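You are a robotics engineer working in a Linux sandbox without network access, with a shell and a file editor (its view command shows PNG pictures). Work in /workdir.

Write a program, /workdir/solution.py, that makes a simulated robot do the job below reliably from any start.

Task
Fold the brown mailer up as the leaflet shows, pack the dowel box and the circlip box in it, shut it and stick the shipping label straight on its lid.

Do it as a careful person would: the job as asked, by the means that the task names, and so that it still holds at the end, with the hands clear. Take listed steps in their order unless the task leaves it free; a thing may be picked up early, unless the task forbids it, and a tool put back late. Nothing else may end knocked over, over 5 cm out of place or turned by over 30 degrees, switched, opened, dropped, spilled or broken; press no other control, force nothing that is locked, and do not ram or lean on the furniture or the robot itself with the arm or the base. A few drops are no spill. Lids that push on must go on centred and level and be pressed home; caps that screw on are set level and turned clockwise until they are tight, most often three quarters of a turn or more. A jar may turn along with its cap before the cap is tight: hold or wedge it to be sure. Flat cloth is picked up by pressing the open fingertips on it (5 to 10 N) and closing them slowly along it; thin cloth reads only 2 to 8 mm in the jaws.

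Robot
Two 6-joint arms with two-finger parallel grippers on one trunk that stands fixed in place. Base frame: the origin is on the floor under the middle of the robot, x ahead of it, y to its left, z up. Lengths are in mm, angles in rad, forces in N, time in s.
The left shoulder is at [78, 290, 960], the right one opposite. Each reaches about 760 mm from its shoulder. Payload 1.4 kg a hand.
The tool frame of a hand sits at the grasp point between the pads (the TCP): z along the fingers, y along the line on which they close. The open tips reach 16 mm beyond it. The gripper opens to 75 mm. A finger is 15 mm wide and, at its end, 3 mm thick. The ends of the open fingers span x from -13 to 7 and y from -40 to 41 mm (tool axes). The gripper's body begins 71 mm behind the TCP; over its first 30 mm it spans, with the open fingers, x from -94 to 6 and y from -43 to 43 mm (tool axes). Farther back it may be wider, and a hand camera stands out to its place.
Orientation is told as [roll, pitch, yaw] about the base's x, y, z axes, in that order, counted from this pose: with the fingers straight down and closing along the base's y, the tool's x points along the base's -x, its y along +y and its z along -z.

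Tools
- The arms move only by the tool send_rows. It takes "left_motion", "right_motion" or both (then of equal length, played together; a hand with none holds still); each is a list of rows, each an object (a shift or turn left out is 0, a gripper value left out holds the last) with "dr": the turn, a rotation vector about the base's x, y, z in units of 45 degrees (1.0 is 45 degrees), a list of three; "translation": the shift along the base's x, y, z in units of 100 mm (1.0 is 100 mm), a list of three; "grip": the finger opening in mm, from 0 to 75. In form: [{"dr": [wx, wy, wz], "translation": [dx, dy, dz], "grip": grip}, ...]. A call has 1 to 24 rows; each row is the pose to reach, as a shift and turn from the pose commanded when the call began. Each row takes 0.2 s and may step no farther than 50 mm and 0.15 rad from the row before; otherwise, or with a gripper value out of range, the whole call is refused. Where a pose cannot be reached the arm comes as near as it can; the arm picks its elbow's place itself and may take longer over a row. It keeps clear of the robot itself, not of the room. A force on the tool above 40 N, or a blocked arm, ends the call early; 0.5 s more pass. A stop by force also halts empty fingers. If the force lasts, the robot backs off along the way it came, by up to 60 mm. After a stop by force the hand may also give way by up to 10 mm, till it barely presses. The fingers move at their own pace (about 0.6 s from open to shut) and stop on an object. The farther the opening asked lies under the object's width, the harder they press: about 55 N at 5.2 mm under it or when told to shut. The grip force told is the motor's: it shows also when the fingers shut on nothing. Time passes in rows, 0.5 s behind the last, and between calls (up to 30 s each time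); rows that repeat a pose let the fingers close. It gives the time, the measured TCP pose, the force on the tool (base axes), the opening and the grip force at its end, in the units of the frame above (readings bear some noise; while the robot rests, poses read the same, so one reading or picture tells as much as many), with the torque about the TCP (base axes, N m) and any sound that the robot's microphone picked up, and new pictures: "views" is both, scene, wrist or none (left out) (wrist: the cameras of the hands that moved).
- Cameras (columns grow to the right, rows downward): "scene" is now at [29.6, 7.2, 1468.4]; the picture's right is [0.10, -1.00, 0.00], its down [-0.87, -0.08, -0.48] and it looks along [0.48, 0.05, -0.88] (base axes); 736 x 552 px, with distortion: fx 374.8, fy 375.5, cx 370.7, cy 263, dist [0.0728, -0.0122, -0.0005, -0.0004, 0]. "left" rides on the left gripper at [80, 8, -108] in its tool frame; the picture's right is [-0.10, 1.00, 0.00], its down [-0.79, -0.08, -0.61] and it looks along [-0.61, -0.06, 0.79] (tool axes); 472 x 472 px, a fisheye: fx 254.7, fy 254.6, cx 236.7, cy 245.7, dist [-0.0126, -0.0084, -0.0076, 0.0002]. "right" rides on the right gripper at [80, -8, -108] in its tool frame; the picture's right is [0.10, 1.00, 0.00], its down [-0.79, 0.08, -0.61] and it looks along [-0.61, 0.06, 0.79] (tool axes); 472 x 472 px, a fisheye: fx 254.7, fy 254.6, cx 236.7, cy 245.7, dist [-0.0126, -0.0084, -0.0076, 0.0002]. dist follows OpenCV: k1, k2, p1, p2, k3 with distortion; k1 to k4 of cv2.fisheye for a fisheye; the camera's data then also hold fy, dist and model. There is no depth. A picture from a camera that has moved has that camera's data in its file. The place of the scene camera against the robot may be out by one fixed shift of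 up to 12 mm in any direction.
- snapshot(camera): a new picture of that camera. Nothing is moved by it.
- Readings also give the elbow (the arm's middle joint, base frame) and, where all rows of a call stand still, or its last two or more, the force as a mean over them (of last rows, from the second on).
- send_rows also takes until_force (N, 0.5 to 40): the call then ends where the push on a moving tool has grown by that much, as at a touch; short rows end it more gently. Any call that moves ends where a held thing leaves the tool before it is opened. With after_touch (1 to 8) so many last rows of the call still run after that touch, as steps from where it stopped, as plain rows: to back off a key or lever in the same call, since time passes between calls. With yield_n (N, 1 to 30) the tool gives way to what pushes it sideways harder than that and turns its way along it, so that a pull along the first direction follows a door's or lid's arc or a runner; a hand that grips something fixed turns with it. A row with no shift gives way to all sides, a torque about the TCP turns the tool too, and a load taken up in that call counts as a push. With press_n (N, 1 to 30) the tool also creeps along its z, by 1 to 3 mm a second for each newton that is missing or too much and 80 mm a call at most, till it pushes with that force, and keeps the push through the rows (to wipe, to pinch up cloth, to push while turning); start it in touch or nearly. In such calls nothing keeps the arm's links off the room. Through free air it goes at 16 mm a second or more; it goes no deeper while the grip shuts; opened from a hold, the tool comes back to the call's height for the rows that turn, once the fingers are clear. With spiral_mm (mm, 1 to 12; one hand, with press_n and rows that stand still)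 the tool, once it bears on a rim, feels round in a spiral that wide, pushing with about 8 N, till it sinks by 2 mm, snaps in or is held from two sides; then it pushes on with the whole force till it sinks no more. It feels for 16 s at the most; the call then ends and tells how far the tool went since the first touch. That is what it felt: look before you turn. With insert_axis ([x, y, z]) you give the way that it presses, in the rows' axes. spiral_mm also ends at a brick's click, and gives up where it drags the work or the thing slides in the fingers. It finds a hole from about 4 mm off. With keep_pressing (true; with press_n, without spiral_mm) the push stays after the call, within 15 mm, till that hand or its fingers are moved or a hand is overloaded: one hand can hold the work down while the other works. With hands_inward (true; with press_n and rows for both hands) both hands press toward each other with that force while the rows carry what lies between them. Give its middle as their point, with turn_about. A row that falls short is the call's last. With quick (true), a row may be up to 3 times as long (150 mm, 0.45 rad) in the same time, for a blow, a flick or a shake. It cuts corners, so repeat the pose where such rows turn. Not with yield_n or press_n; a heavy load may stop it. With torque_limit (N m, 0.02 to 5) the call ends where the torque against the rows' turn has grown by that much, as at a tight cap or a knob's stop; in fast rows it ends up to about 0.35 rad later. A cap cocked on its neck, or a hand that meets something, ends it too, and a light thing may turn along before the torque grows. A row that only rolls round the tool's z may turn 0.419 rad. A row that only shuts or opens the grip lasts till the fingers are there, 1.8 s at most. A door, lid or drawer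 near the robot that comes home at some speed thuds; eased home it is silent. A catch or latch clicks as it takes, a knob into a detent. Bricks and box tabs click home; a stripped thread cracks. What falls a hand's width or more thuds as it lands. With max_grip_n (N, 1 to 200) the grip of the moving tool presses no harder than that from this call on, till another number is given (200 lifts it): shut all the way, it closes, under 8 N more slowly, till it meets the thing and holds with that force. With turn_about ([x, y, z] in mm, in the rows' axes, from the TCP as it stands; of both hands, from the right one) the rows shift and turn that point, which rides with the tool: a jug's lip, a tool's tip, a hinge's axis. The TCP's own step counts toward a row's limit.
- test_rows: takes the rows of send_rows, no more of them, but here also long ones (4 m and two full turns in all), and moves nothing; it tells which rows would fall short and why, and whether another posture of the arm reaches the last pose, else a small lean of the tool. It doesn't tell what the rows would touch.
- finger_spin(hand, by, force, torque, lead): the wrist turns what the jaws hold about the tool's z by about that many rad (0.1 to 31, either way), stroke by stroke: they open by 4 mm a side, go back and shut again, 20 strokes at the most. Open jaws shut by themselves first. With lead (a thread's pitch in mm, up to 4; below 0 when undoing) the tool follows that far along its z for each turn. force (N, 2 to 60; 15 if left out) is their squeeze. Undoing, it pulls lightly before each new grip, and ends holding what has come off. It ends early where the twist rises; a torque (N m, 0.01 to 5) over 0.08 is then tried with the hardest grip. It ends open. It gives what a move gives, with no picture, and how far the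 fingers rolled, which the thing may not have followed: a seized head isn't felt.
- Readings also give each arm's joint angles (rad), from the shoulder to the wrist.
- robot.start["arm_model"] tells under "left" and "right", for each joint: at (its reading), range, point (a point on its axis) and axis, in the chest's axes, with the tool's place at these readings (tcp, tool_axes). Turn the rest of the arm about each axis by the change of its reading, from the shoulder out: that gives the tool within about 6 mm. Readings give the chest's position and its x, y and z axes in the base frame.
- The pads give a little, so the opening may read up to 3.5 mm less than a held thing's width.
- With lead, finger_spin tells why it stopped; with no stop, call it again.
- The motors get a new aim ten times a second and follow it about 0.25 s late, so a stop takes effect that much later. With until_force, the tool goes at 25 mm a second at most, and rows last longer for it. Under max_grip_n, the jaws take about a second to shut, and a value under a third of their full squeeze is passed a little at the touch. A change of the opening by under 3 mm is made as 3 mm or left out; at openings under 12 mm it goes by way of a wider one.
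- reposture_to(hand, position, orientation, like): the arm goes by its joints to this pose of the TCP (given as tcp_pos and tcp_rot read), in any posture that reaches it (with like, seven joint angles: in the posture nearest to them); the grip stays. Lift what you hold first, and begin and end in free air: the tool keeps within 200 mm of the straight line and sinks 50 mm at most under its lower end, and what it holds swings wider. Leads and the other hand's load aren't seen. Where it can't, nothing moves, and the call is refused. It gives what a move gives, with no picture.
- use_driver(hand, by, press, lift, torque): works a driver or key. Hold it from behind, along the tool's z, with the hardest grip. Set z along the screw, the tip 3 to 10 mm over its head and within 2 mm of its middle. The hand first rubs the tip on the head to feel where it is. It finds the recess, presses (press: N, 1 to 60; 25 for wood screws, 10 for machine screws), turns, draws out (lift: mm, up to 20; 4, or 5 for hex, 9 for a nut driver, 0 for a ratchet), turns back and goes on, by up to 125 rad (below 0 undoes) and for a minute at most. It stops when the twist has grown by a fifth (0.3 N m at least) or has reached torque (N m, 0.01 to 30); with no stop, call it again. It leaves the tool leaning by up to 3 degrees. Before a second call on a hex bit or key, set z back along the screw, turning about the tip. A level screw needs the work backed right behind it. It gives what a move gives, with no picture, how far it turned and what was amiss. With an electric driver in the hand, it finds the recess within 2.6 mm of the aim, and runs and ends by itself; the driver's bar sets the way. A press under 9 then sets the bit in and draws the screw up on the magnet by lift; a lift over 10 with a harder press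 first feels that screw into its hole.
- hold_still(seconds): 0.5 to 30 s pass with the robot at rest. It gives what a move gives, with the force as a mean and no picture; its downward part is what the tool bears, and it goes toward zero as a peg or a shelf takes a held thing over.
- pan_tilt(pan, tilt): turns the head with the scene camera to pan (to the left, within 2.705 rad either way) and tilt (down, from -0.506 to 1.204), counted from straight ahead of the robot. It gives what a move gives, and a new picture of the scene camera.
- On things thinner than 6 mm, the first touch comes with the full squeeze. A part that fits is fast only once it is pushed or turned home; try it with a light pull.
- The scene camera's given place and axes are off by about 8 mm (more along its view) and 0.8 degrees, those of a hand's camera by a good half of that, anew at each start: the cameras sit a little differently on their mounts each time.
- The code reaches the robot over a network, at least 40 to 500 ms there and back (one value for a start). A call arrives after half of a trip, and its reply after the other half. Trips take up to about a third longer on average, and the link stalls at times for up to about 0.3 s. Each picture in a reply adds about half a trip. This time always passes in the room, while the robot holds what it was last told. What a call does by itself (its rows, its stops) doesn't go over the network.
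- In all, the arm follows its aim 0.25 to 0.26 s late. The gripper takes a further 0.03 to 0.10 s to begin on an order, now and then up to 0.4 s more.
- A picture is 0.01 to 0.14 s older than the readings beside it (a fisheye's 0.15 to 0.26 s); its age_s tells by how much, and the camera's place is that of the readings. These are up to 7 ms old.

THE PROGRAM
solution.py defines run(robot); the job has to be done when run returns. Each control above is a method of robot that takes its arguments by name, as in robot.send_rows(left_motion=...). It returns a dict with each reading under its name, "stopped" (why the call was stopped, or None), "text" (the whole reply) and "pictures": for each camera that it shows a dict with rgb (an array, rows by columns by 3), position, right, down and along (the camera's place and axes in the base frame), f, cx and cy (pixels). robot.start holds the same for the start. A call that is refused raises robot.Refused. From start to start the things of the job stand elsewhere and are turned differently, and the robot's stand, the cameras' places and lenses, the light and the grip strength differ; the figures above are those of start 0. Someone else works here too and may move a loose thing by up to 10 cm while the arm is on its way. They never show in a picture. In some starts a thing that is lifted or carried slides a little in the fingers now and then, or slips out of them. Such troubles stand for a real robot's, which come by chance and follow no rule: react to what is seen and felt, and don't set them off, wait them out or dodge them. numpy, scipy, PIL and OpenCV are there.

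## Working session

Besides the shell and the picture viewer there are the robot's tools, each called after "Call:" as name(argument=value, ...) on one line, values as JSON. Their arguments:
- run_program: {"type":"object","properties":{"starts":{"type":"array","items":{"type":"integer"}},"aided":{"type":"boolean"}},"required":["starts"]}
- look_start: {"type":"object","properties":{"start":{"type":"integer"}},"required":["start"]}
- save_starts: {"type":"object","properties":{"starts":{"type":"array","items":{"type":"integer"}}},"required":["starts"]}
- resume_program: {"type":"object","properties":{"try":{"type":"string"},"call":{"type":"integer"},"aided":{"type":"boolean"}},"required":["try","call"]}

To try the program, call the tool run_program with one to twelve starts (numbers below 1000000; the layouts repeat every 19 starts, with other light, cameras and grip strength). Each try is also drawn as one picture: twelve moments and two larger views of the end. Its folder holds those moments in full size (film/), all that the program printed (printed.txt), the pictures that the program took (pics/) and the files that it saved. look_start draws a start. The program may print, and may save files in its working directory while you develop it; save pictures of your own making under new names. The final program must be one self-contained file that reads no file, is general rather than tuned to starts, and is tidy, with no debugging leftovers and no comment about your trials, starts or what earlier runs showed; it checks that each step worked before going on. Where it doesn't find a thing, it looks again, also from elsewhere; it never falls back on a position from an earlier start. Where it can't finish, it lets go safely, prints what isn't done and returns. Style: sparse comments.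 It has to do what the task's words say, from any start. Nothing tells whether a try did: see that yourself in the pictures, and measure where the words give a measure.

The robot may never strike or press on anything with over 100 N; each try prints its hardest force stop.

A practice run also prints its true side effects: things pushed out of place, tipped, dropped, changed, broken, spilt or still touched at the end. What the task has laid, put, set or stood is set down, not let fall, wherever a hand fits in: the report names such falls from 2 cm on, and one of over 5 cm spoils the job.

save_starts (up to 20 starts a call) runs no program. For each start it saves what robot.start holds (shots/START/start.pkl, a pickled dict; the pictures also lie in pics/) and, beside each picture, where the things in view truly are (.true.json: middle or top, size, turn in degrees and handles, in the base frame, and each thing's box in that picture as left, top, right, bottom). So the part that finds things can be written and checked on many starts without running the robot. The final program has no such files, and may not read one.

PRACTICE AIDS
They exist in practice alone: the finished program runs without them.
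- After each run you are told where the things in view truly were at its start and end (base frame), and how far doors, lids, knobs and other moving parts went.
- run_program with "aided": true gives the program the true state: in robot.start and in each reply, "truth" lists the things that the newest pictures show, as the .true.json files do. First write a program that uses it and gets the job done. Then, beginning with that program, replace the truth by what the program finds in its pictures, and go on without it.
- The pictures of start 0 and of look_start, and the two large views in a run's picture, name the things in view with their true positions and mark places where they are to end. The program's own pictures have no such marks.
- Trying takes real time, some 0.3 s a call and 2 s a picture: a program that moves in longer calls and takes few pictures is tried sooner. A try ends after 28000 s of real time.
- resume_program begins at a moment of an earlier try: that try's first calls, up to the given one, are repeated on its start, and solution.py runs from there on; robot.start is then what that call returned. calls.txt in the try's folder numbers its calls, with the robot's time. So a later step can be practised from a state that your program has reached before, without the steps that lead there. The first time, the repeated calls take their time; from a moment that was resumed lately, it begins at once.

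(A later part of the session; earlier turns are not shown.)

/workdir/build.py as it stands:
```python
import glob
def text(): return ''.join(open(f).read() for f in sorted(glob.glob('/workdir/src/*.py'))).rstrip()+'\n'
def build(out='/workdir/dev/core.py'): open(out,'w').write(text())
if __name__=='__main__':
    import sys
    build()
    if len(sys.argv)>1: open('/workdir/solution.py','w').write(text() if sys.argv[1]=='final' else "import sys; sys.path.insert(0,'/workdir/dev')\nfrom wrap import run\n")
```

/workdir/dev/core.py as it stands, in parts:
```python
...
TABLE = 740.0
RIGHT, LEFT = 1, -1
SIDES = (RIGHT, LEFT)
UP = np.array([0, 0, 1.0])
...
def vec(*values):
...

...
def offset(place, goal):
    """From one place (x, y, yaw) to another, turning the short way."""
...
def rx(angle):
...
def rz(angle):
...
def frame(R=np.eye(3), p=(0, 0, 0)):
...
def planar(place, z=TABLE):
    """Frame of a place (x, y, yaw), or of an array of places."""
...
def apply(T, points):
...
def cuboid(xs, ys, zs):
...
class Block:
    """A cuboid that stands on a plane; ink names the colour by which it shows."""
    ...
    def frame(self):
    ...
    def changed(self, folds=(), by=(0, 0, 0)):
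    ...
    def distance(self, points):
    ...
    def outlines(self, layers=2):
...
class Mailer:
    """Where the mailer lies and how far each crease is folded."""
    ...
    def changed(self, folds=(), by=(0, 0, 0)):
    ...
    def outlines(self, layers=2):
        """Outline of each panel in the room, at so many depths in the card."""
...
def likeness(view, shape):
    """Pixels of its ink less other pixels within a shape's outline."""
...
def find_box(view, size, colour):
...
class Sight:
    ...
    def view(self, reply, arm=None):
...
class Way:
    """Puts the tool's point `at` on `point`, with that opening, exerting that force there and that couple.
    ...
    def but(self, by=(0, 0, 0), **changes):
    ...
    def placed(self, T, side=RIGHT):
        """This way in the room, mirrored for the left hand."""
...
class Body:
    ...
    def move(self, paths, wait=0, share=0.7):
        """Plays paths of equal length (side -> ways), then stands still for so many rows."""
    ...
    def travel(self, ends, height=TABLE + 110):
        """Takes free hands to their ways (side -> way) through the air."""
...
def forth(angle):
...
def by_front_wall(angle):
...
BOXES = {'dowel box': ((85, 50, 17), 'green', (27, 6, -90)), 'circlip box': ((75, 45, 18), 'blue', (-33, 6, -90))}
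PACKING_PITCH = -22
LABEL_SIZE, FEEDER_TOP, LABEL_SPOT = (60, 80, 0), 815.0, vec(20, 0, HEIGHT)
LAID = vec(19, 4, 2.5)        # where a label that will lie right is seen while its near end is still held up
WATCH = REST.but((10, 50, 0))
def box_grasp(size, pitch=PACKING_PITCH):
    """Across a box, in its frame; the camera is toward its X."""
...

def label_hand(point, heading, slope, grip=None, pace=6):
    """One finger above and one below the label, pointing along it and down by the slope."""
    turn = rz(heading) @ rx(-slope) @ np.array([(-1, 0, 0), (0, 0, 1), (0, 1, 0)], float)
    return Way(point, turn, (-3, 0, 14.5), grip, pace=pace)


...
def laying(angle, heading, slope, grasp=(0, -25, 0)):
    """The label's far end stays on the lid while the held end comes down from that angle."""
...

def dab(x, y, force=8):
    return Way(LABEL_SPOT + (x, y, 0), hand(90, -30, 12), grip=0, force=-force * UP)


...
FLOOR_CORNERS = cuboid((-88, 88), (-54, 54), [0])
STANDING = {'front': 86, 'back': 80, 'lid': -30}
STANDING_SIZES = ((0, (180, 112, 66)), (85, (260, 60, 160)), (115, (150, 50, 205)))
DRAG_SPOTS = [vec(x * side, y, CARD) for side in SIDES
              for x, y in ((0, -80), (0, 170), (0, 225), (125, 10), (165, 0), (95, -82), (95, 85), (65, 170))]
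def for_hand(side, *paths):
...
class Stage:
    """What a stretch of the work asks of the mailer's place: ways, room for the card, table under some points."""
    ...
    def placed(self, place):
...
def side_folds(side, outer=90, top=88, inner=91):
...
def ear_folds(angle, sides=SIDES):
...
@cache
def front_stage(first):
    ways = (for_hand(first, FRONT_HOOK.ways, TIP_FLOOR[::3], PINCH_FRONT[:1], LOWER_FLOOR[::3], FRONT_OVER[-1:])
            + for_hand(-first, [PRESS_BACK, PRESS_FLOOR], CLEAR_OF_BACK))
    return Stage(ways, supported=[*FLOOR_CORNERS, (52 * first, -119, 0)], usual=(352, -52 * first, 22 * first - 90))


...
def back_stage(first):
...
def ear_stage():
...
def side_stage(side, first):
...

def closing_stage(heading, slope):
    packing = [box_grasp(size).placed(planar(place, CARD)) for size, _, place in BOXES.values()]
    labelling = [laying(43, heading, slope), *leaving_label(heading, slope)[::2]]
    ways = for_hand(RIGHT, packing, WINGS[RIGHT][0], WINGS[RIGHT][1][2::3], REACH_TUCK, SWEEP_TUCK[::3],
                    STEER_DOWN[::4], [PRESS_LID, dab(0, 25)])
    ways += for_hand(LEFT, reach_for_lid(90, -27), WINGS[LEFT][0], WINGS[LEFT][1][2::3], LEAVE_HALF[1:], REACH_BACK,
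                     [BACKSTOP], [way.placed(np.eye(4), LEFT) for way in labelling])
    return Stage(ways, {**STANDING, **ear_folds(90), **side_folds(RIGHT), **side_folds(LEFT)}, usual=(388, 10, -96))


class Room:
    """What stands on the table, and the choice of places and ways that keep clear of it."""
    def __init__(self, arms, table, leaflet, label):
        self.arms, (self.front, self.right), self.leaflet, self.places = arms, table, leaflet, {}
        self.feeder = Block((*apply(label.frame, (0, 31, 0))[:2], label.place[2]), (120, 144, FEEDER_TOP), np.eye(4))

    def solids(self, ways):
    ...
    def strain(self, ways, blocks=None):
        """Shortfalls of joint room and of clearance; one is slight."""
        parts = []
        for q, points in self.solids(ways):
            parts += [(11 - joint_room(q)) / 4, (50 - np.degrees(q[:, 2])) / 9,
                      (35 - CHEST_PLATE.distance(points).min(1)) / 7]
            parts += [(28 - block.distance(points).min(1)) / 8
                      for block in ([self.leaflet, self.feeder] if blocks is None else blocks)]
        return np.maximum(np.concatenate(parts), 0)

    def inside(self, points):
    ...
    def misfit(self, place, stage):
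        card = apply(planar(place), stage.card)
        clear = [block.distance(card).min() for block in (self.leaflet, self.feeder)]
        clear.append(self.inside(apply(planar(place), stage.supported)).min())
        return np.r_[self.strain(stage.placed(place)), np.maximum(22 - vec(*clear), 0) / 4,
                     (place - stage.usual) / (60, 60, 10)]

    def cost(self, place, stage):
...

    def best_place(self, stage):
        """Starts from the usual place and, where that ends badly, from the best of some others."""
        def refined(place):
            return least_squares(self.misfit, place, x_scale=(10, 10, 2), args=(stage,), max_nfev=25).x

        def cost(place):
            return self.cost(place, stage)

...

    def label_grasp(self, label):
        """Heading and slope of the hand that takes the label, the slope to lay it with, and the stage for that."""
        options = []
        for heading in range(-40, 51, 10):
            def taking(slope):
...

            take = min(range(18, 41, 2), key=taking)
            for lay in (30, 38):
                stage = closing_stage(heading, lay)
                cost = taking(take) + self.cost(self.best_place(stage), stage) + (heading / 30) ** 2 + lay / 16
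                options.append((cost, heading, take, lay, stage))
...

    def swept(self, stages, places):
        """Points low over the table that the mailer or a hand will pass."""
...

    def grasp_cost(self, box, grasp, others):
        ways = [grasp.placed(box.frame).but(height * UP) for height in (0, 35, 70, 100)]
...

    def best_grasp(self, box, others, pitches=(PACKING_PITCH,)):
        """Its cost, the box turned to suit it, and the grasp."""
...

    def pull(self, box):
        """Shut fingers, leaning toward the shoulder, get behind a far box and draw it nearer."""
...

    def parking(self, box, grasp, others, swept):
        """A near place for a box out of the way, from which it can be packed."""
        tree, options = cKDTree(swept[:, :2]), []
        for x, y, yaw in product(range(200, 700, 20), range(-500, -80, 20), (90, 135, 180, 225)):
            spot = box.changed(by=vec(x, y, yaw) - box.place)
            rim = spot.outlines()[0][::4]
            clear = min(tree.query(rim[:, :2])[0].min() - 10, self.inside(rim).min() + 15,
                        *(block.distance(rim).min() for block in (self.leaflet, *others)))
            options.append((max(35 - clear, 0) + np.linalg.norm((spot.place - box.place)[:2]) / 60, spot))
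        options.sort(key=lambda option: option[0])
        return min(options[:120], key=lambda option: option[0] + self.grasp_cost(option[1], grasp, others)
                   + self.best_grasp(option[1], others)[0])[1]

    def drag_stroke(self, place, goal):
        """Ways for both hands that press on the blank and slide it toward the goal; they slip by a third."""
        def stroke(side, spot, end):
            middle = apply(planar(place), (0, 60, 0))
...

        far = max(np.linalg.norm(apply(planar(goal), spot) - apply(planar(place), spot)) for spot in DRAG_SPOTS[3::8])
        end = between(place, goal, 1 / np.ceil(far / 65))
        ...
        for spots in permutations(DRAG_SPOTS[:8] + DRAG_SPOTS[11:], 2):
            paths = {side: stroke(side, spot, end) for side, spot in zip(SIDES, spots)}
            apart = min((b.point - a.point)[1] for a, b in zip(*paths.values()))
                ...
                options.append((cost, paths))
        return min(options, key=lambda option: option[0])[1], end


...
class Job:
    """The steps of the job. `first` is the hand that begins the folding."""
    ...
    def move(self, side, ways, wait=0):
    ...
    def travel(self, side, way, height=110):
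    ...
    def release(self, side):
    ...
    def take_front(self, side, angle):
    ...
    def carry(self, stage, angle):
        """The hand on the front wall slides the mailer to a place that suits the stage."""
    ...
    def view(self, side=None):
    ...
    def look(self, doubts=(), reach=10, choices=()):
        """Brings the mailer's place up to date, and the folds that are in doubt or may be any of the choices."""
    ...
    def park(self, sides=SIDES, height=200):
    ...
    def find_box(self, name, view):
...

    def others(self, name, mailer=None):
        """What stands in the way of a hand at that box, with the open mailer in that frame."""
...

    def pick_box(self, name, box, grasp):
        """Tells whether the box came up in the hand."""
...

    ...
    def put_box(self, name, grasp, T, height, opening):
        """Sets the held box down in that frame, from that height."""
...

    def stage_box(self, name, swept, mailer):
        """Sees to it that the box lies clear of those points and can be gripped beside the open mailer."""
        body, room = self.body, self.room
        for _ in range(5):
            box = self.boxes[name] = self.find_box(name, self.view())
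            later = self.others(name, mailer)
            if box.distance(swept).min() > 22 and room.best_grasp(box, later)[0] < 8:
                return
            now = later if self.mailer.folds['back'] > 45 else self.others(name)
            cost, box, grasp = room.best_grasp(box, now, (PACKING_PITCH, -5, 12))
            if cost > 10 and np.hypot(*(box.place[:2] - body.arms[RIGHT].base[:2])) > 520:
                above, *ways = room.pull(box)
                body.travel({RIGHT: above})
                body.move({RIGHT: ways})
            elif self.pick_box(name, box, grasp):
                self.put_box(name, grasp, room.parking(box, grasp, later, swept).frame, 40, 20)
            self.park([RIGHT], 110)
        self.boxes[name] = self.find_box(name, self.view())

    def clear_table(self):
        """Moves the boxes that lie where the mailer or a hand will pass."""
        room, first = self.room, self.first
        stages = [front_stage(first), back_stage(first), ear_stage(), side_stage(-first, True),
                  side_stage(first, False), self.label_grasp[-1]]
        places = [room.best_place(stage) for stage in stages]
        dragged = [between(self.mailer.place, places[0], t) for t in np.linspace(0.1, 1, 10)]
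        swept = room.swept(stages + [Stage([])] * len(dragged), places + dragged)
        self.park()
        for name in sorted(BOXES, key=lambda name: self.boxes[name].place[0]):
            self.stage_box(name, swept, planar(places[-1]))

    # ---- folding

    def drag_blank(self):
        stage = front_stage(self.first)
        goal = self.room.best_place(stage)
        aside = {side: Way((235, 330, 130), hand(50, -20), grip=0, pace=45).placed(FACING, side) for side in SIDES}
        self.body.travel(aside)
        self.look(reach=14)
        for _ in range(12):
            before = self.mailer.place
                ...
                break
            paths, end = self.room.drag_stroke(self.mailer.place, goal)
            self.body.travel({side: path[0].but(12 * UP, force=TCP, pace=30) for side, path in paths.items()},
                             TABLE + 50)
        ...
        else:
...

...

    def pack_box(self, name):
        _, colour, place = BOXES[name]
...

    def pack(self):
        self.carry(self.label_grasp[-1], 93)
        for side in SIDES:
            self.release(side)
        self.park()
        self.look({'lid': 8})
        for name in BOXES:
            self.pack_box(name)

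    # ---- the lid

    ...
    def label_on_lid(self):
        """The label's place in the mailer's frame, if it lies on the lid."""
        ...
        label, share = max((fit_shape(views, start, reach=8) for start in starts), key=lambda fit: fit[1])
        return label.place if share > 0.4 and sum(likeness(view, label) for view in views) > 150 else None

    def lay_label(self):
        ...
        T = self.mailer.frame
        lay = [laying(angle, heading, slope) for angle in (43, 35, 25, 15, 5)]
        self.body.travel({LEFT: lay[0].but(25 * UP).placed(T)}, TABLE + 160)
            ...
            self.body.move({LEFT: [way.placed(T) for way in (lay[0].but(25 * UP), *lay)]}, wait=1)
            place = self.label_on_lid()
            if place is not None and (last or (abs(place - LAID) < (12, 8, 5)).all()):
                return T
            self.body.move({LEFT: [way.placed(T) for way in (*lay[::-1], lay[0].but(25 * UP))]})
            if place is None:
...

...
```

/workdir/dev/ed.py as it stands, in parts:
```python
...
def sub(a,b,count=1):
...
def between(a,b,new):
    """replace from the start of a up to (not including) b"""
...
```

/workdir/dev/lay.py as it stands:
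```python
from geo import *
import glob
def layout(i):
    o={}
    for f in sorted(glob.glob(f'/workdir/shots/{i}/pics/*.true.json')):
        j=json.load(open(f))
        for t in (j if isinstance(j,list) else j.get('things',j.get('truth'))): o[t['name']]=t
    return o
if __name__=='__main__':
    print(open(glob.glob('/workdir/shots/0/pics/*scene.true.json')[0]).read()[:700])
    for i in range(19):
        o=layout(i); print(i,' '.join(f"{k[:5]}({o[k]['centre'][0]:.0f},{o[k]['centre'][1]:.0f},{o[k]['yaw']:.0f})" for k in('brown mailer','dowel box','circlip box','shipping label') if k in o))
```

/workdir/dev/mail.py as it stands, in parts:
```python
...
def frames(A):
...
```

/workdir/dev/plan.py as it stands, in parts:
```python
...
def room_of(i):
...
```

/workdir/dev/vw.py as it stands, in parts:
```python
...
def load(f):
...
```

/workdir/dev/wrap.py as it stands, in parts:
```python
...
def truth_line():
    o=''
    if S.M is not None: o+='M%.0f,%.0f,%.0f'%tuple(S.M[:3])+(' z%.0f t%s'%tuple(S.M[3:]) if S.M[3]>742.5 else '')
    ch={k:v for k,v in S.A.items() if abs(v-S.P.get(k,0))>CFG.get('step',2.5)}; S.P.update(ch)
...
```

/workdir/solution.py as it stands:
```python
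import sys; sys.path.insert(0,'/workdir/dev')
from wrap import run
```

```bash
cd /workdir && cat > /tmp/e.py <<'E'
import sys; sys.path.insert(0,'dev')
from ed import *
between('def label_hand(point, heading','def dab(','''def label_hand(point, turn, grip=None, pace=6):
    """One finger above and one below the label; at no turn they point along it."""
    return Way(point, turn @ np.array([(-1, 0, 0), (0, 0, 1), (0, 1, 0)], float), (-3, 0, 14.5), grip, pace=pace)


def taking_label(heading, slope):
    return [label_hand((0, y, z), rz(heading) @ rx(-slope), grip, pace) for y, z, grip, pace in (
        (-62, 25, 30, 30), (-55, 8, 30, 10), (-27, 0, 30, 10), (-27, 0, 0, 6),
        (-33, 12, 0, 6), (-55, 25, 0, 6), (-80, 60, 0, 10))]


def laying_label(heading, slope):
    """The label slopes along its length; its far end stays on the lid while the held end comes down."""
    ways = [label_hand(LABEL_SPOT + (0, 45, 0) + 70 * forth(angle), rx(-slope) @ rz(heading))
            for angle in np.linspace(slope + 6, 5, 5)]
    return [ways[0].but(25 * UP), *ways]


def leaving_label(heading, slope):
    way = laying_label(heading, slope)[-1].but(grip=8, pace=5)
    return [way, way.but((0, -12, 2)), way.but((0, -24, 6)), way.but((-50, -24, 45), pace=25)]


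''')
sub("labelling = [laying(43, heading, slope), *leaving_label(heading, slope)[::2]]","labelling = [laying_label(heading, slope)[1], *leaving_label(heading, slope)[::2]]")
sub("range(-40, 51, 10):","range(-30, 41, 10):")
sub("for lay in (30, 38):","for lay in (30, 37, 44):")
sub("(heading / 30) ** 2 + lay / 16","(heading / 15) ** 2 + lay / 12")
sub("LAID = vec(19, 4, 2.5) ","LAID = vec(19, 4, 1.5) ")
sub("sum(likeness(view, label) for view in views) > 150","max(likeness(view, label) for view in views) > 120")
between("        lay = [laying(angle","            place = self.label_on_lid()","""        lay = laying_label(heading, slope)
        self.body.travel({LEFT: lay[0].placed(T)}, TABLE + 160)
        for last in (False, False, True):
            self.body.move({LEFT: [way.placed(T) for way in lay]}, wait=1)
""")
sub("for way in (*lay[::-1], lay[0].but(25 * UP))]})","for way in lay[::-1]]})")
E
python /tmp/e.py && python build.py dev && cat > /tmp/pl3.py <<'E'
import sys; sys.path.insert(0,'/workdir/dev')
from plan import *
for i in map(int,sys.argv[1:]):
    arms,table,lf,label,m,boxes=room_of(i); R=Room(arms,table,lf,label); t=time.process_time()
    h,take,lay,st=R.label_grasp(label); p=R.best_place(st)
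    ways=[w.placed(label.frame) for w in taking_label(h,take)]
    print(i,label.place,'h',h,'take',take,round((R.strain(for_hand(LEFT,ways),[R.leaflet])**2).sum()),'lay',lay,p,round(R.cost(p,st)),'%.0fs'%(time.process_time()-t),flush=True)
E
(python /tmp/pl3.py 0 1 2 3 4 5 6 7 8 9 > /tmp/o1 & python /tmp/pl3.py 10 11 12 13 14 15 16 17 18 > /tmp/o2; wait; cat /tmp/o1 /tmp/o2)
```

```text
0 [511. 326. -60.] h 0 take 26 0 lay 44 [376.   8. -92.] 3 15s
1 [518. 240. -90.] h 0 take 26 0 lay 44 [380. -14. -96.] 6 13s
2 [502. 404. -96.] h 0 take 26 0 lay 44 [381.   3. -94.] 0 9s
3 [ 455.  355. -127.] h 30 take 34 1 lay 30 [409. -10. -93.] 4 11s
4 [444. 198. -74.] h 10 take 26 0 lay 44 [366. -57. -94.] 14 32s
5 [ 566.  466. -122.] h 30 take 26 0 lay 30 [413.  -6. -92.] 1 10s
6 [383. 297. -53.] h -20 take 40 1 lay 44 [373. -66. -98.] 5 26s
7 [ 648.  209. -105.] h 0 take 26 0 lay 44 [411.  -9. -92.] 1 13s
8 [492. 254. -79.] h 0 take 26 0 lay 44 [384. -10. -95.] 6 10s
9 [ 639.  240. -110.] h 0 take 26 0 lay 44 [381.   3. -94.] 0 9s
10 [429. 332. -82.] h 20 take 30 0 lay 44 [384. -15. -91.] 3 15s
11 [578. 273. -69.] h 0 take 26 0 lay 44 [372.   7. -89.] 1 12s
12 [381. 283. -91.] h 20 take 40 11 lay 44 [375. -65. -97.] 8 25s
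13 [598. 270. -63.] h 0 take 26 0 lay 44 [377.  -7. -92.] 0 12s
14 [ 527.  322. -109.] h 0 take 26 0 lay 44 [381.   3. -94.] 3 14s
15 [529. 252. -91.] h 0 take 26 0 lay 44 [382.  -7. -95.] 6 13s
16 [ 513.  364. -109.] h 10 take 26 0 lay 44 [381.  -1. -94.] 0 11s
17 [496. 179. -66.] h 10 take 26 0 lay 44 [372. -73. -97.] 11 28s
18 [535. 308. -95.] h 0 take 26 0 lay 44 [381.   3. -94.] 3 11s
```

```bash
cd /workdir && cat > /tmp/e.py <<'E'
import sys; sys.path.insert(0,'dev')
from ed import *
sub("        parts = []\n        for q, points","        parts = [[]]\n        for q, points")
between("    def best_place(self, stage):","    def label_grasp",'''    def refined(self, place, stage):
        return least_squares(self.misfit, place, x_scale=(10, 10, 2), args=(stage,), max_nfev=25).x

    def best_place(self, stage):
        """Starts from the usual place and, where that ends badly, from the best of some others."""
        def cost(place):
            return self.cost(place, stage)

        if stage not in self.places:
            places = [self.refined(stage.usual, stage)]
            if cost(places[0]) > 10:
                others = sorted(stage.usual + cuboid((-60, -20, 20), range(-160, 81, 40), (-15, 0, 15)), key=cost)
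                places += [self.refined(place, stage) for place in others[:3]]
            self.places[stage] = min(places, key=cost)
        return self.places[stage]

''')
sub('''    def drag_stroke(self, place, goal):
        """Ways for both hands that press on the blank and slide it toward the goal; they slip by a third."""
''','''    def route(self, place, goal):
        """Places for the blank on its way to the goal, a stroke apart, where it touches nothing."""
        places = []
        for _ in range(12):
            far = np.linalg.norm(apply(planar(goal), BLANK_ENDS) - apply(planar(place), BLANK_ENDS), axis=1).max()
            if far <= 65:
                break
            place = between(place, goal, 1 / np.ceil(far / 65))
            place = self.refined(place, Stage([], usual=place))
            places.append(place)
        return places + [goal]

    def drag_stroke(self, place, end):
        """Ways for both hands that press on the blank and slide it to that place; they slip by a third."""
''')
sub("def stroke(side, spot, end):","def stroke(side, spot):")
between("        far = max(np.linalg.norm(apply(planar(goal), spot)","        options = []\n        for spots","")
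sub("stroke(side, spot, end) for side, spot","stroke(side, spot) for side, spot")
sub("return min(options, key=lambda option: option[0])[1], end","return min(options, key=lambda option: option[0])[1]")
sub("DRAG_SPOTS = [","BLANK_ENDS = np.array([(125, 10, 0), (-125, 10, 0)])\nDRAG_SPOTS = [")
sub("            paths, end = self.room.drag_stroke(self.mailer.place, goal)\n","            end = self.room.route(before, goal)[0]\n            paths = self.room.drag_stroke(before, end)\n")
sub("dragged = [between(self.mailer.place, places[0], t) for t in np.linspace(0.1, 1, 10)]","dragged = room.route(self.mailer.place, places[0])")
E
python /tmp/e.py && python build.py dev && cat > /tmp/map.py <<'E'
import sys; sys.path.insert(0,'/workdir/dev')
from plan import *
def draw(i,first=None):
    arms,table,lf,label,m,boxes=room_of(i); R=Room(arms,table,lf,label)
    def cost(side):
        st=(front_stage(side),back_stage(side),side_stage(-side,True))
        return sum(R.cost(R.best_place(s),s) for s in st)+abs(offset(m.place,st[0].usual)[2])/45
    print(i,{s:round(cost(s)) for s in SIDES})
    first=first or min(SIDES,key=cost); lg=R.label_grasp(label)
    stages=[front_stage(first),back_stage(first),ear_stage(),side_stage(-first,True),side_stage(first,False),lg[-1]]
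    places=[R.best_place(s) for s in stages]
    im=np.full((330,560,3),255,np.uint8); px=lambda p:np.round(np.c_[(520-np.array(p)[...,1].ravel())/2,(800-np.array(p)[...,0].ravel())/2]).astype(np.int32)
    cv2.rectangle(im,tuple(px([[table[0],table[1]]])[0].tolist()),(0,0),(225,225,225),-1)
    cols=[(0,0,255),(0,140,255),(0,200,200),(0,160,0),(200,0,200),(255,0,0)]
    route=R.route(m.place,places[0]); print('  ',m.place,route,[round(min(b.distance(apply(planar(p),Stage([]).card)).min() for b in (lf,R.feeder))) for p in [m.place]+route])
    for p in route:
        for o in Mailer(p).outlines(1): cv2.polylines(im,[px(o)],True,(200,190,170))
    for s,p,c in zip(stages,places,cols):
        for u in px(R.swept([s],[p])): cv2.circle(im,tuple(u.tolist()),1,c,-1)
    for o in m.outlines(1): cv2.polylines(im,[px(o)],True,(90,90,90))
    for b in (lf,R.feeder,*boxes.values()): cv2.polylines(im,[px(b.outlines()[0])],True,(0,0,0),2)
    for r in (490,520): cv2.circle(im,tuple(px([[60,-300]])[0].tolist()),r//2,(150,150,150))
    cv2.putText(im,f'{i} first {first} '+' '.join('%.0f,%.0f'%tuple(p[:2]) for p in places),(4,322),0,.42,(0,0,0))
    cv2.imwrite(f'/tmp/map{i}.png',im)
for i in sys.argv[1:]: draw(*map(int,i.split(':')))
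E
(python /tmp/map.py 1 3 5 > /tmp/o1 & python /tmp/map.py 13 4 17 > /tmp/o2; wait; cat /tmp/o1 /tmp/o2); python -c "
import cv2,numpy as np
I=[cv2.imread(f'/tmp/map{i}.png') for i in (1,3,5,13,4,17)]
cv2.imwrite('/tmp/m.png',np.vstack([np.hstack(I[i:i+2]) for i in (0,2,4)]))"
```

```text
1 {1: 8, -1: 5}
   [459.  17. 153.] [array([437.,  37., 174.]), array([415.,  23., 195.]), array([394.,  -1., 214.]), array([383., -31., 226.]), array([359., -27., 238.]), array([339.,   8., 251.]), array([ 371.,   43., -100.])] [39, 32, 22, 22, 22, 22, 22, 19]
3 {1: 12, -1: 3}
   [405.  -4. 164.] [array([392.,  19., 185.]), array([380.,  34., 206.]), array([370.,  41., 226.]), array([ 367.,   44., -113.])] [42, 58, 77, 22, 22]
5 {1: 75, -1: 74}
   [ 460.  105. -105.] [array([ 425.,   92., -112.])] [64, 104]
13 {1: 5, -1: 4}
   [409.  54. 119.] [array([402.,  79., 151.]), array([391.,  87., 175.]), array([376.,  83., 199.]), array([368.,  71., 223.]), array([ 368.,   52., -112.])] [113, 82, 62, 22, 34, 67]
4 {1: 27, -1: 28}
   [ 354.  -57. -100.] [array([349., -75., -80.]), array([352., -93., -60.])] [-13, 22, 22]
17 {1: 10, -1: 14}
   [ 300.  -19. -116.] [array([ 318.,  -45., -100.]), array([341., -72., -85.]), array([369., -99., -69.])] [22, 51, 38, 22]
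```

View /tmp/m.png

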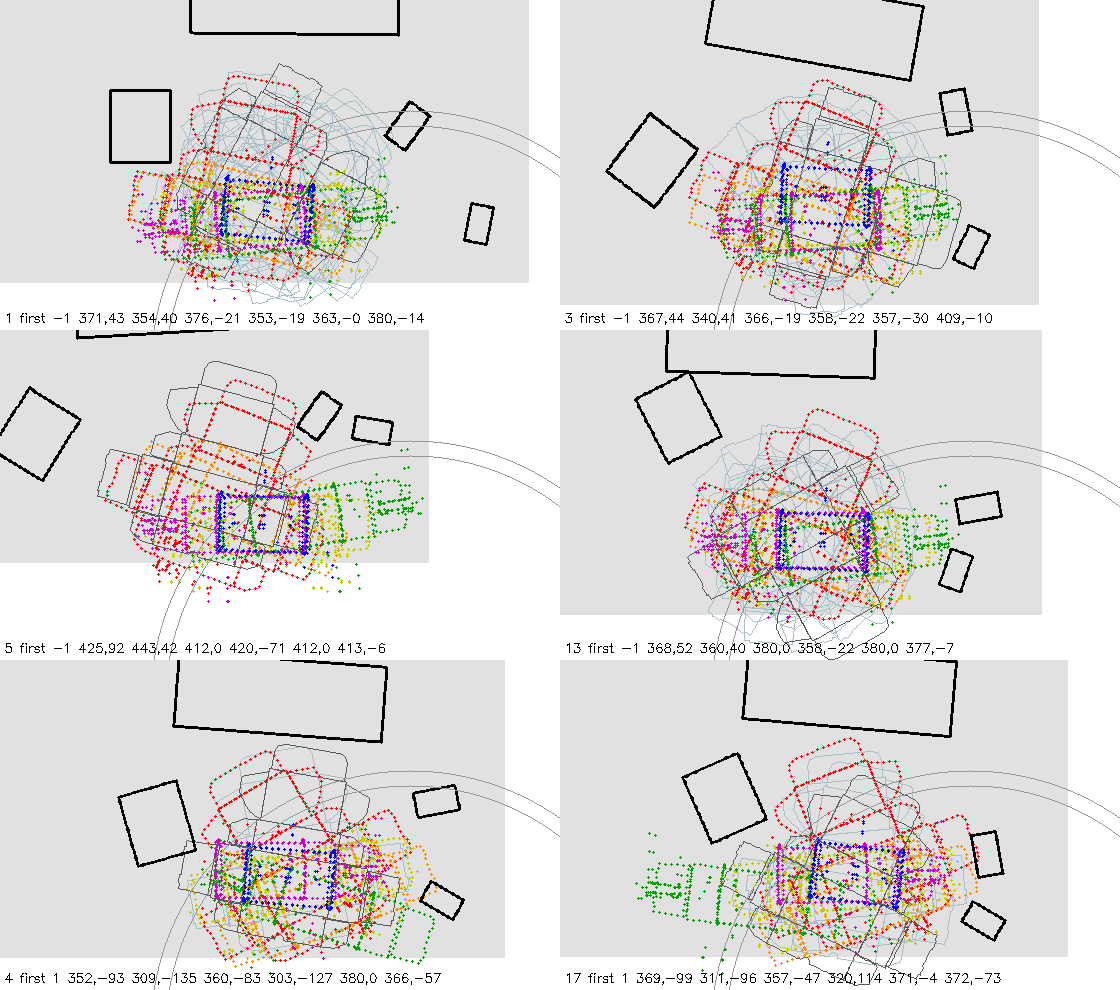

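```bash
cd /workdir && cat dev/dry2.py; cat dev/dryall.sh; cat dev/lay.py; grep -n "class Block" -A32 src/*.py | cut -d- -f3- 
```

```text
# kinematic dry run of the real program: dry2.py layout...
import sys,os; sys.path.insert(0,'/workdir/dev')
import pickle,inspect,time,numpy as np
import core
from core import *
from plan import room_of
from scipy.spatial import cKDTree
class Refused(Exception): pass
def where(): return '/'.join(f.function for f in inspect.stack(0)[::-1] if f.filename.endswith('core.py') and f.function not in('move','send','call','<lambda>','<listcomp>','<dictcomp>'))[-50:]
def dense(P):
    n=len(P); i=np.arange(n); return np.vstack([P]+[(P+P[(i+k)%n])/2 for k in (1,2,n//2,n//3)])
class Fake:
    Refused=Refused
    def __init__(s,i):
        s.start=pickle.load(open(f'/workdir/shots/{i}/start.pkl','rb')); s.t=0; s.n=0; s.pics=0
        s.arms={a.name:a for a in (Arm(1),Arm(-1))}; s.cmd={h:a.read_pose(s.start) for h,a in s.arms.items()}; s.g={h:75 for h in s.arms}; s.job=None; s.seen=set()
    def reply(s):
        r=dict(stopped=None,text='click' if 'seat_side' in where() else '',time_s=s.t,pictures={})
        for h,a in s.arms.items():
            T=s.cmd[h]; q=a.solve(T); e=a.side
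            r.update({h+'_tcp_pos':T[:3,3],h+'_tcp_rot':Rotation.from_matrix(T[:3,:3]@DOWN).as_euler('xyz'),h+'_force':np.zeros(3),h+'_finger_gap':s.g[h],h+'_joint angles':[e*q[0],q[1],0,q[2],q[3],np.pi/2-e*q[4],-e*q[5]]})
        return r
    def snapshot(s,camera): s.n+=1; s.pics+=1; return s.reply()
    def pan_tilt(s,**k): s.n+=1; s.pics+=1; s.t+=1; return s.reply()
    def reposture_to(s,**k): s.n+=1; return s.reply()
    def hold_still(s,seconds): s.n+=1; s.t+=seconds; return s.reply()
    def send_rows(s,left_motion=None,right_motion=None,**k):
        s.n+=1; C=dict(s.cmd); rows={h:m for h,m in(('left',left_motion),('right',right_motion)) if m}; N=len(next(iter(rows.values()))); s.t+=.2*N+.5; worst=99; card=99; low=999; plate=99; jr=99; leaf=feed=99
        wh=where(); tree=None
        assert N<=24 and len({len(m) for m in rows.values()})==1
        for i in range(N):
            for h,m in rows.items():
                T=frame(rotation(np.array(m[i]['dr'])*np.pi/4)@C[h][:3,:3],C[h][:3,3]+np.array(m[i]['translation'])*100); P=s.cmd[h]
                d=difference(P,T); assert np.linalg.norm(d[:3])<=50 and np.linalg.norm(d[3:])<=.15,(where(),d)
                s.cmd[h]=T; s.g[h]=m[i].get('grip',s.g[h]); q=s.arms[h].solve(T)
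                if joint_room(q)<jr: jr=joint_room(q); jw=(h,int(np.minimum(q-LOWEST,HIGHEST-q).argmin()))
            if (i%2==0 or i==N-1) and not s.job.body.holds.get(99):
                cl={}
                for h,a in s.arms.items():
                    hold=s.job.body.holds.get(a.side)
                    q=a.solve(hold.pose) if hold else a.true_joints(a.solve(s.cmd[h]))
                    cl[h]=np.vstack([dense(p) for p in a.solids(q,s.g[h])[:-1]])
                    if h in rows:
                        plate=min(plate,CHEST_PLATE.distance(cl[h]).min())
                        if s.job.room and wh.endswith('travel') and a.side not in s.job.body.holds and 'drag' not in wh and 'press' not in wh and 'hook' not in wh:
                            if tree is None: tree=cKDTree(np.vstack([np.vstack([o.mean(0)+(o-o.mean(0))*t for t in np.linspace(.1,1,10)]) for o in s.job.mailer.outlines(1)]))
                            card=min(card,tree.query(cl[h])[0].min())
                        if s.job.room: leaf=min(leaf,s.job.room.leaflet.distance(cl[h]).min()); feed=min(feed,s.job.room.feeder.distance(cl[h]).min())
                worst=min(worst,cKDTree(cl['left']).query(cl['right'])[0].min())
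        o=''
        if worst<20: o+=f' hands {worst:.0f}'
        if card<12: o+=f' card {card:.0f}'
        if plate<18: o+=f' plate {plate:.0f}'
        if jr<2: o+=f' joint {jw} {jr:.0f}'
        if leaf<15: o+=f' leaf {leaf:.0f}'
        if feed<15 and 'take_label' not in where(): o+=f' feeder {feed:.0f}'
        if o: print('  ',s.n,where(),o)
        return s.reply()
def go(i):
    f=Fake(i); job=f.job=Job(f); arms,table,lf,label,m,boxes=room_of(i)
    Job.view=lambda self,side=None: self.body.call('snapshot',camera='scene')
    def look(self,doubts=(),reach=10,choices=()): self.view(); self.fold(choices[0] if choices else {})
    core.colour_inside=lambda *a:999; core.likeness=lambda v,s:s.folds['lid']; Job.label_on_lid=lambda self:LAID
    Job.look=look
    def pinch(self,side,ways,layers=None): self.move(side,ways,wait=3); return True
    Job.pinch=pinch; Job.holds_box=lambda self,n: True
    Body.lag=lambda *a: np.zeros(3)
    Sight.learn=lambda self,v,b:b; Sight.count=lambda *a:9
    core.find_blank=lambda v:m; core.find_label=lambda *a:label; core.find_table=lambda *a:table; core.find_leaflet=lambda v:lf
    pulled=[]; _pull=Room.pull
    def pull(self,b): pulled.append(1); return _pull(self,b)
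    Room.pull=pull
    def fb(self,name,view):
        b=self.boxes.get(name,boxes[name])
        if pulled:
            pulled.clear(); d=b.place[:2]-arms[1].base[:2]; b=b.changed(by=(*(d/np.linalg.norm(d)*490-d),0))
        return b
    Job.find_box=fb; _put=Job.put_box
    def put(self,name,g,T,*a): _put(self,name,g,T,*a); self.boxes[name]=Block((*T[:2,3],np.degrees(np.arctan2(T[1,0],T[0,0]))),BOXES[name][0],ink=BOXES[name][1])
    Job.put_box=put
    core.search=lambda v,s,*a:(s,1); core.fit_shape=lambda v,s,*a,**k:(s,1)
    t0=time.time(); o=''
    for k,(name,step) in enumerate(job.steps()):
        t=f.t; step(); o+=f' {k}:{f.t-t:.0f}'
    print(i,'first',job.first,'lab',job.label_grasp[:3],o,'| calls',f.n,'pics',f.pics,'t',round(f.t),'cpu',round(time.time()-t0))
if __name__=='__main__':
    for i in sys.argv[1:]: go(int(i))
cd /workdir; L="${@:-$(seq 0 18)}"; rm -f /tmp/dry*.txt; echo $L | tr ' ' '\n' | xargs -P 2 -I{} sh -c 'python dev/dry2.py {} > /tmp/dry{}.txt 2>&1'; python - $L <<'F'
import re,collections,sys
agg=collections.defaultdict(dict)
for i in sys.argv[1:]:
    for l in open(f'/tmp/dry{i}.txt'):
        if not re.match(r'\s+\d+ ',l):
            if ' first ' not in l: print(i,l.rstrip())
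            continue
        n,w,rest=l.split(None,2); w=re.sub('(/travel)+','/t',w)[-36:]
        for k,v in re.findall(r"(hands|card|plate|leaf|feeder|joint \S+ \d\)) (-?\d+)",rest):
            k=k.replace("('",'').replace("',",'').replace(')','')
            agg[w,k][i]=min(int(v),agg[w,k].get(i,99))
for (w,k),d in agg.items():
    if min(d.values())<10 and 'joint' not in k and 'release' not in w: print(w,k,' '.join(f'{i}:{v}' for i,v in d.items()))
F
from geo import *
import glob
def layout(i):
    o={}
    for f in sorted(glob.glob(f'/workdir/shots/{i}/pics/*.true.json')):
        j=json.load(open(f))
        for t in (j if isinstance(j,list) else j.get('things',j.get('truth'))): o[t['name']]=t
    return o
if __name__=='__main__':
    print(open(glob.glob('/workdir/shots/0/pics/*scene.true.json')[0]).read()[:700])
    for i in range(19):
        o=layout(i); print(i,' '.join(f"{k[:5]}({o[k]['centre'][0]:.0f},{o[k]['centre'][1]:.0f},{o[k]['yaw']:.0f})" for k in('brown mailer','dowel box','circlip box','shipping label') if k in o))
src/a_geometry.py:146:class Block:
    """A cuboid that stands on a plane; ink names the colour by which it shows."""

    folds = {}

    def __init__(self, place, size, plane=shift(0, 0, TABLE), ink=None):
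        self.place, self.size, self.plane, self.ink = vec(*place), vec(*size), plane, ink

    @property
    def frame(self):
        return self.plane @ planar(self.place, 0)

    def changed(self, folds=(), by=(0, 0, 0)):
        return Block(self.place + by, self.size, self.plane, self.ink)

    def distance(self, points):
        out = abs(apply(inverse(self.frame), points) - (0, 0, self.size[2] / 2)) - self.size / 2
        return np.linalg.norm(np.maximum(out, 0), axis=-1) + np.minimum(out.max(-1), 0)

    def outlines(self, layers=2):
        x, y, z = self.size
        corners = cuboid((-x / 2, x / 2), (-y / 2, y / 2), (0, z))
        faces = ((1, 3, 7, 5), (0, 1, 3, 2), (4, 5, 7, 6), (0, 1, 5, 4), (2, 3, 7, 6))
        return [apply(self.frame, along_outline(corners[list(face)], 4)) for face in faces[:5 if z else 1]]
```

```bash
cd /workdir && cat > /tmp/e.py <<'E'
import sys; sys.path.insert(0,'dev')
from ed import *
sub('''        self.arms, (self.front, self.right), self.leaflet, self.places = arms, table, leaflet, {}
        self.feeder = Block((*apply(label.frame, (0, 31, 0))[:2], label.place[2]), (120, 144, FEEDER_TOP), np.eye(4))
''','''        self.arms, (self.front, self.right), self.leaflet = arms, table, leaflet
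        self.feeder = Block((*apply(label.frame, (0, 31, 0))[:2], label.place[2]), (120, 144, FEEDER_TOP), np.eye(4))
        self.blocks, self.places = [self.leaflet, self.feeder], {}

    def avoid(self, boxes):
        """From now on the mailer's places also keep clear of these boxes."""
        self.blocks, self.places = [self.leaflet, self.feeder, *boxes], {}
''')
sub('''            parts += [(28 - block.distance(points).min(1)) / 8
                      for block in ([self.leaflet, self.feeder] if blocks is None else blocks)]
''','''            parts += [(28 - block.distance(points).min(1)) / 8 for block in blocks or self.blocks]
''')
sub("for block in (self.leaflet, self.feeder)]\n        clear.append","for block in self.blocks]\n        clear.append")
sub('''def closing_stage(heading, slope):''','''def aside_stage(side):
    return Stage(for_hand(side, [by_front_wall(93)]), FOLDED, usual=(360, 130, -90))


def closing_stage(heading, slope):''')
sub("{**STANDING, **ear_folds(90), **side_folds(RIGHT), **side_folds(LEFT)}, usual","FOLDED, usual")
sub('''@cache
def front_stage(first):''','''FOLDED = {**STANDING, **ear_folds(90), **side_folds(RIGHT), **side_folds(LEFT)}


@cache
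def front_stage(first):''')
between("    def grasp_cost(self, box, grasp, others):","    def best_grasp",'''    def reach_cost(self, ways, others):
        return float((self.strain(for_hand(RIGHT, ways), [self.leaflet, self.feeder, *others]) ** 2).sum() / 2)

    def grasp_cost(self, box, grasp, others):
        return self.reach_cost([grasp.placed(box.frame).but(height * UP) for height in (0, 35, 70, 100)], others)

    def is_far(self, box):
        return np.hypot(*(box.place[:2] - self.arms[RIGHT].base[:2])) > 525

''')
between("    def parking(self, box","    def route(self",'''    def parking(self, box, grasp, others, swept):
        """A near place for a box out of the way, from which it can be packed, and its cost."""
        tree, options = cKDTree(swept[:, :2]), []
        for x, y, yaw in product(range(200, 600, 20), range(-500, -80, 20), (90, 135, 180, 225)):
            spot = box.changed(by=vec(x, y, yaw) - box.place)
            rim = spot.outlines()[0][::4]
            clear = min(tree.query(rim[:, :2])[0].min() - 10, self.inside(rim).min() + 15,
                        *(block.distance(rim).min() for block in (self.leaflet, *others)))
            if not self.is_far(spot):
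                options.append((max(35 - clear, 0) + np.linalg.norm((spot.place - box.place)[:2]) / 60, spot))
        options.sort(key=lambda option: option[0])
        return min(((cost + self.grasp_cost(spot, grasp, others) + self.best_grasp(spot, others)[0], spot)
                    for cost, spot in options[:120]), key=lambda option: option[0])

''')
between("    def stage_box(self, name","    # ---- folding",'''    def stage_box(self, name, swept, mailer):
        """Tells whether the box could be laid clear of those points, to be gripped beside the mailer in that frame."""
        body, room = self.body, self.room
        for _ in range(6):
            box = self.boxes[name] = self.find_box(name, self.view())
            later = self.others(name, [mailer])
            if box.distance(swept).min() > 22 and room.best_grasp(box, later)[0] < 8:
                return True
            now = self.others(name, [self.mailer.frame] if self.mailer.folds['back'] > 45 else [])
            cost, box, grasp = room.best_grasp(box, now, (PACKING_PITCH, -5, 12))
            if cost > 10 and room.is_far(box):
                above, *ways = room.pull(box)
                crowding = room.parking(box, box_grasp(box.size), later, swept)[0]
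                if crowding > 20 or room.reach_cost(ways, now) > room.reach_cost(ways, []) + 6:
                    return False
                body.travel({RIGHT: above})
                body.move({RIGHT: ways})
            else:
                crowding, spot = room.parking(box, grasp, later + now[len(self.boxes) - 1:], swept)
                if cost > 25 or crowding > 45 or abs(offset(spot.place, box.place)).max() < 10:
                    return False
                if self.pick_box(name, box, grasp):
                    self.put_box(name, grasp, spot.frame, 40, 20)
            self.park([RIGHT], 110)
        self.boxes[name] = self.find_box(name, self.view())
        return False

    def clear_table(self):
        """Moves the boxes that lie where the mailer or a hand will pass, or else plans around them."""
        room, first = self.room, self.first
        stages = [front_stage(first), back_stage(first), ear_stage(), side_stage(-first, True),
                  side_stage(first, False), self.label_grasp[-1]]
        places = [room.best_place(stage) for stage in stages]
        dragged = room.route(self.mailer.place, places[0])
        swept = room.swept(stages + [Stage([])] * len(dragged), places + dragged)
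        self.park()
        names = sorted(BOXES, key=lambda name: self.boxes[name].place[0])
        left = [name for name in names if not self.stage_box(name, swept, planar(places[-1]))]
        if left:
            room.avoid([self.boxes[name] for name in left])

''')
between("    def others(self, name","    def pick_box",'''    def others(self, name, mailers=()):
        """What stands in the way of a hand at that box, with the open mailer in those frames."""
        return ([box for other, box in self.boxes.items() if other != name]
                + [Block((0, y, 0), size, T) for T in mailers for y, size in STANDING_SIZES])

''')
between("    def pack_box(self, name):","            if self.pick_box(name, box, grasp):\n                self.look","""    def slide(self, stage):
        side = -self.first
        if side not in self.body.holds:
            self.take_front(side, 93)
        self.carry(stage, 93)
        self.release(side)
        self.park()
        self.look({'lid': 8})

    def fetch_box(self, name):
        \"\"\"Brings the box to where it can be gripped; if the mailer hinders that, it is slid aside meanwhile.\"\"\"
        T = self.mailer.frame
        if not self.stage_box(name, apply(T, FLOOR_CORNERS), T):
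            self.slide(aside_stage(-self.first))
            for other in sorted(self.boxes, key=lambda other: self.boxes[other].place[1]):
                self.stage_box(other, apply(T, FLOOR_CORNERS), T)
            self.slide(self.label_grasp[-1])

    def pack_box(self, name):
        _, colour, place = BOXES[name]
        for _ in range(5):
            self.fetch_box(name)
            cost, box, grasp = self.room.best_grasp(self.boxes[name], self.others(name, [self.mailer.frame]))
""")
sub("            if self.pick_box(name, box, grasp):\n                self.look","            if cost < 30 and self.pick_box(name, box, grasp):\n                self.look")
between("    def pack(self):","    # ---- the lid","""    def pack(self):
        self.room.avoid([])
        self.slide(self.label_grasp[-1])
        while self.boxes:
            self.pack_box(min(self.boxes, key=lambda name: self.room.best_grasp(
                self.boxes[name], self.others(name, [self.mailer.frame]))[0]))

""")
E
python /tmp/e.py && python build.py dev && cat > /tmp/bx.py <<'E'
# geometric simulation of the box handling
import sys; sys.path.insert(0,'/workdir/dev')
from plan import *
import core,types
def go(i,seed=0):
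    arms,table,lf,label,m,boxes=room_of(i)
    if seed:
        rng=np.random.default_rng(seed*100+i)
        while True:
            b={n:x.changed(by=(*rng.uniform(-70,70,2),rng.uniform(0,180))) for n,x in boxes.items()}; A,B=b.values(); R=Room(arms,table,lf,label)
            card=np.vstack(m.outlines(1))
            if A.distance(B.outlines()[0]).min()>20 and all(x.distance(card).min()>10 and R.inside(x.outlines()[0]).min()>10 and lf.distance(x.outlines()[0]).min()>25 and x.place[0]<690 for x in b.values()): boxes=b; break
    job=Job.__new__(Job); R=job.room=Room(arms,table,lf,label); job.mailer=m; job.boxes=dict(boxes); o=[]
    job.body=types.SimpleNamespace(travel=lambda *a:0,holds={},move=lambda p:pulled(p))
    def cost(side):
        st=(front_stage(side),back_stage(side),side_stage(-side,True))
        return sum(R.cost(R.best_place(s),s) for s in st)+abs(offset(m.place,st[0].usual)[2])/45
    job.first=f=min(SIDES,key=cost)
    try: h,t,l=pickle.load(open(f'/tmp/lg{i}.pkl','rb')); job.label_grasp=(h,t,l,closing_stage(h,l))
    except OSError: job.label_grasp=R.label_grasp(label); pickle.dump(job.label_grasp[:3],open(f'/tmp/lg{i}.pkl','wb'))
    cur=[None]
    def fb(name,v): cur[0]=name; return job.boxes[name]
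    def pulled(p):
        n=cur[0]; b=job.boxes[n]; d=b.place[:2]-arms[1].base[:2]; job.boxes[n]=b.changed(by=(*(d/np.linalg.norm(d)*490-d),0)); o.append(f'pull {n[0]}{job.boxes[n].place}')
    def put(name,g,T,h,op):
        job.boxes[name]=Block((*T[:2,3],np.degrees(np.arctan2(T[1,0],T[0,0]))),BOXES[name][0]); o.append(f'put {name[0]}{job.boxes[name].place} c{last[0]:.0f}' if op>10 else f'IN {name[0]}')
    last=[0]; _p=R.parking
    def parking(*a): r=_p(*a); last[0]=r[0]; return r
    R.parking=parking
    def slide(st): job.mailer=Mailer(R.best_place(st),FOLDED); o.append(f'M{job.mailer.place}')
    def pick(name,box,grasp): o.append('pick%.0f'%R.grasp_cost(box,grasp,job.others(name,[job.mailer.frame] if job.mailer.folds['back']>45 else []))); return True
    job.find_box=fb; job.view=lambda *a:0; job.park=lambda *a:0; job.put_box=put; job.pick_box=pick; job.slide=slide; job.look=lambda *a:0; core.colour_inside=lambda *a:999
    st=[front_stage(f),back_stage(f),ear_stage(),side_stage(-f,True),side_stage(f,False)]
    c0=[R.cost(R.best_place(s),s) for s in st]
    job.clear_table()
    if len(R.blocks)>2: o.append(f'LEFT{len(R.blocks)-2} crowd{last[0]:.0f} cost{np.array(c0)}->{np.array([R.cost(R.best_place(s),s) for s in st])}')
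    sw=R.swept(st,[R.best_place(s) for s in st]); o.append('clr'+str(np.array([b.distance(sw).min() for b in job.boxes.values()]))+' |')
    try: job.pack()
    except Unfinished as e: o.append('FAIL '+str(e))
    print(i,seed,*[b.place for b in boxes.values()],'::',' '.join(o).replace('. ',' ').replace('.]',']').replace('  ',' ').replace('[ ','['),flush=True)
for a in sys.argv[1:]: go(*map(int,a.split(':')))
E
time (seq 0 18 | xargs -P 2 -n 1 python /tmp/bx.py 2>&1 | sort -n)
```

```text
0 0 [ 564. -256. -102.] [ 464. -216.   -3.] :: pick0 put c[460 -340 180] c2 clr[57 61] | M[376  8 -92] pick0 IN c pick1 IN d
1 0 [ 549. -294.  144.] [ 353. -437.  -11.] :: pick0 put d[540 -340 180] c1 clr[70 146] | M[380 -14 -96] pick0 IN d pick0 IN c
2 0 [ 580. -194.  133.] [ 374. -335. -161.] :: pick1 put d[580 -280 -135] c1 clr[48 38] | M[381  3 -94] pick0 IN d pick0 IN c
3 0 [ 577. -271. -169.] [ 307. -302.  154.] :: pick0 put c[280 -320  90] c1 clr[44 55] | M[409 -10 -93] pick0 IN d pick0 IN c
4 0 [ 518. -352.  -79.] [ 320. -363. -121.] :: pick0 put c[340 -420 180] c1 clr[44 46] | M[366 -57 -94] pick0 IN c pick5 IN d
5 0 [ 629. -118.  -35.] [ 600. -224. -100.] :: LEFT2 crowd36 cost[65 3 0 6 0]->[66 3 0 6 0] clr[20 33] | M[413 -6 -92] M[412 130 -90] pull c[545 -232 -100] pull d[527 -151 -35] pick1 put d[440 -240 -135] c2 M[413 -6 -92] pick0 IN c pick0 IN d
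6 0 [ 508. -240.  139.] [ 401. -318.  117.] :: pick0 put c[400 -380 180] c1 pick0 put d[560 -280 -135] c1 clr[48 53] | M[373 -66 -98] pick0 IN d pick0 IN c
7 0 [ 648. -342.  105.] [ 553. -357. -104.] :: LEFT1 crowd4 cost[56 3 0 5 0]->[56 3 0 5 0] clr[75 34] | M[411 -9 -92] pick0 IN c pull d[549 -335 105] pick0 IN d
8 0 [ 456. -320.  109.] [ 302. -329.  -26.] :: pick0 put c[280 -360  90] c1 pick0 put d[460 -380  90] c1 clr[48 58] | M[384 -10 -95] pick0 IN d pick0 IN c
9 0 [ 484. -343.   98.] [ 658. -277.    8.] :: pull c[550 -281  8] pick0 put c[580 -300 135] c1 clr[48 54] | M[381  3 -94] pick0 IN d pick0 IN c
10 0 [ 408. -221.  -75.] [ 539. -240. -155.] :: pick0 put d[460 -340  90] c2 pick0 put c[580 -240 180] c1 clr[47 55] | M[384 -15 -91] pick0 IN d pick0 IN c
11 0 [ 637. -212.  139.] [ 529. -292.    0.] :: pull d[544 -226 139] pick1 put d[540 -380 180] c3 clr[104 23] | M[372  7 -89] pick0 IN d pick0 IN c
12 0 [ 571. -263.  113.] [ 466. -300.   80.] :: pick0 put c[460 -360 -135] c1 pick0 put d[560 -300  90] c5 clr[49 49] | M[375 -65 -97] pick0 IN c pick2 IN d
13 0 [ 445. -316.  100.] [ 320. -271.  -19.] :: pick0 put c[280 -320  90] c1 pick0 put d[460 -340  90] c0 clr[47 55] | M[377 -7 -92] pick0 IN d pick0 IN c
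14 0 [ 506. -224.   76.] [ 394. -245.   63.] :: pick0 put c[460 -340  90] c2 pick0 put d[580 -240 180] c1 clr[50 52] | M[381  3 -94] pick0 IN d pick0 IN c
15 0 [ 565. -263.  -56.] [ 450. -364. -145.] :: pick0 put d[580 -300 -135] c1 clr[45 33] | M[382 -7 -95] pick0 IN d pick0 IN c
16 0 [ 544. -181.   94.] [ 639. -194. -110.] :: pick0 put d[360 -340 180] c13 pull c[542 -212 -110] pick0 put c[580 -280 -135] c1 clr[43 48] | M[381 -1 -94] pick0 IN d pick0 IN c
17 0 [ 412. -333.   10.] [ 279. -326. -120.] :: pick0 put c[260 -360  90] c1 pick0 put d[420 -400 180] c1 clr[60 56] | M[372 -73 -97] pick0 IN d pick0 IN c
18 0 [ 567. -270.   43.] [ 428. -331. -108.] :: clr[34 27] | M[381  3 -94] pick0 IN d pick0 IN c
real	3m23.221s
user	6m19.135s
sys	0m1.464s
```

```bash
cd /workdir && echo '{}' > dev/cfg.json && python build.py dev && cp -r src /tmp/src_103 && python dev/dry2.py 5 2>&1 | tail -12
```

```text
   58 raise_front/press/travel/travel  joint ('right', 2) 0
   67 raise_front  joint ('left', 3) -0
   147 first_side/raise_side/hook/travel/travel  joint ('right', 3) 0
   276 stick_label/take_label/park/travel  joint ('left', 3) -0
   284 stick_label/lay_label/travel  joint ('left', 3) 0
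   291 stick_label/park/travel  hands 11
5 first -1 lab (30, 26, 30)  0:21 1:24 2:20 3:59 4:32 5:70 6:69 7:66 8:69 9:50 10:40 11:70 | calls 315 pics 65 t 588 cpu 30
```

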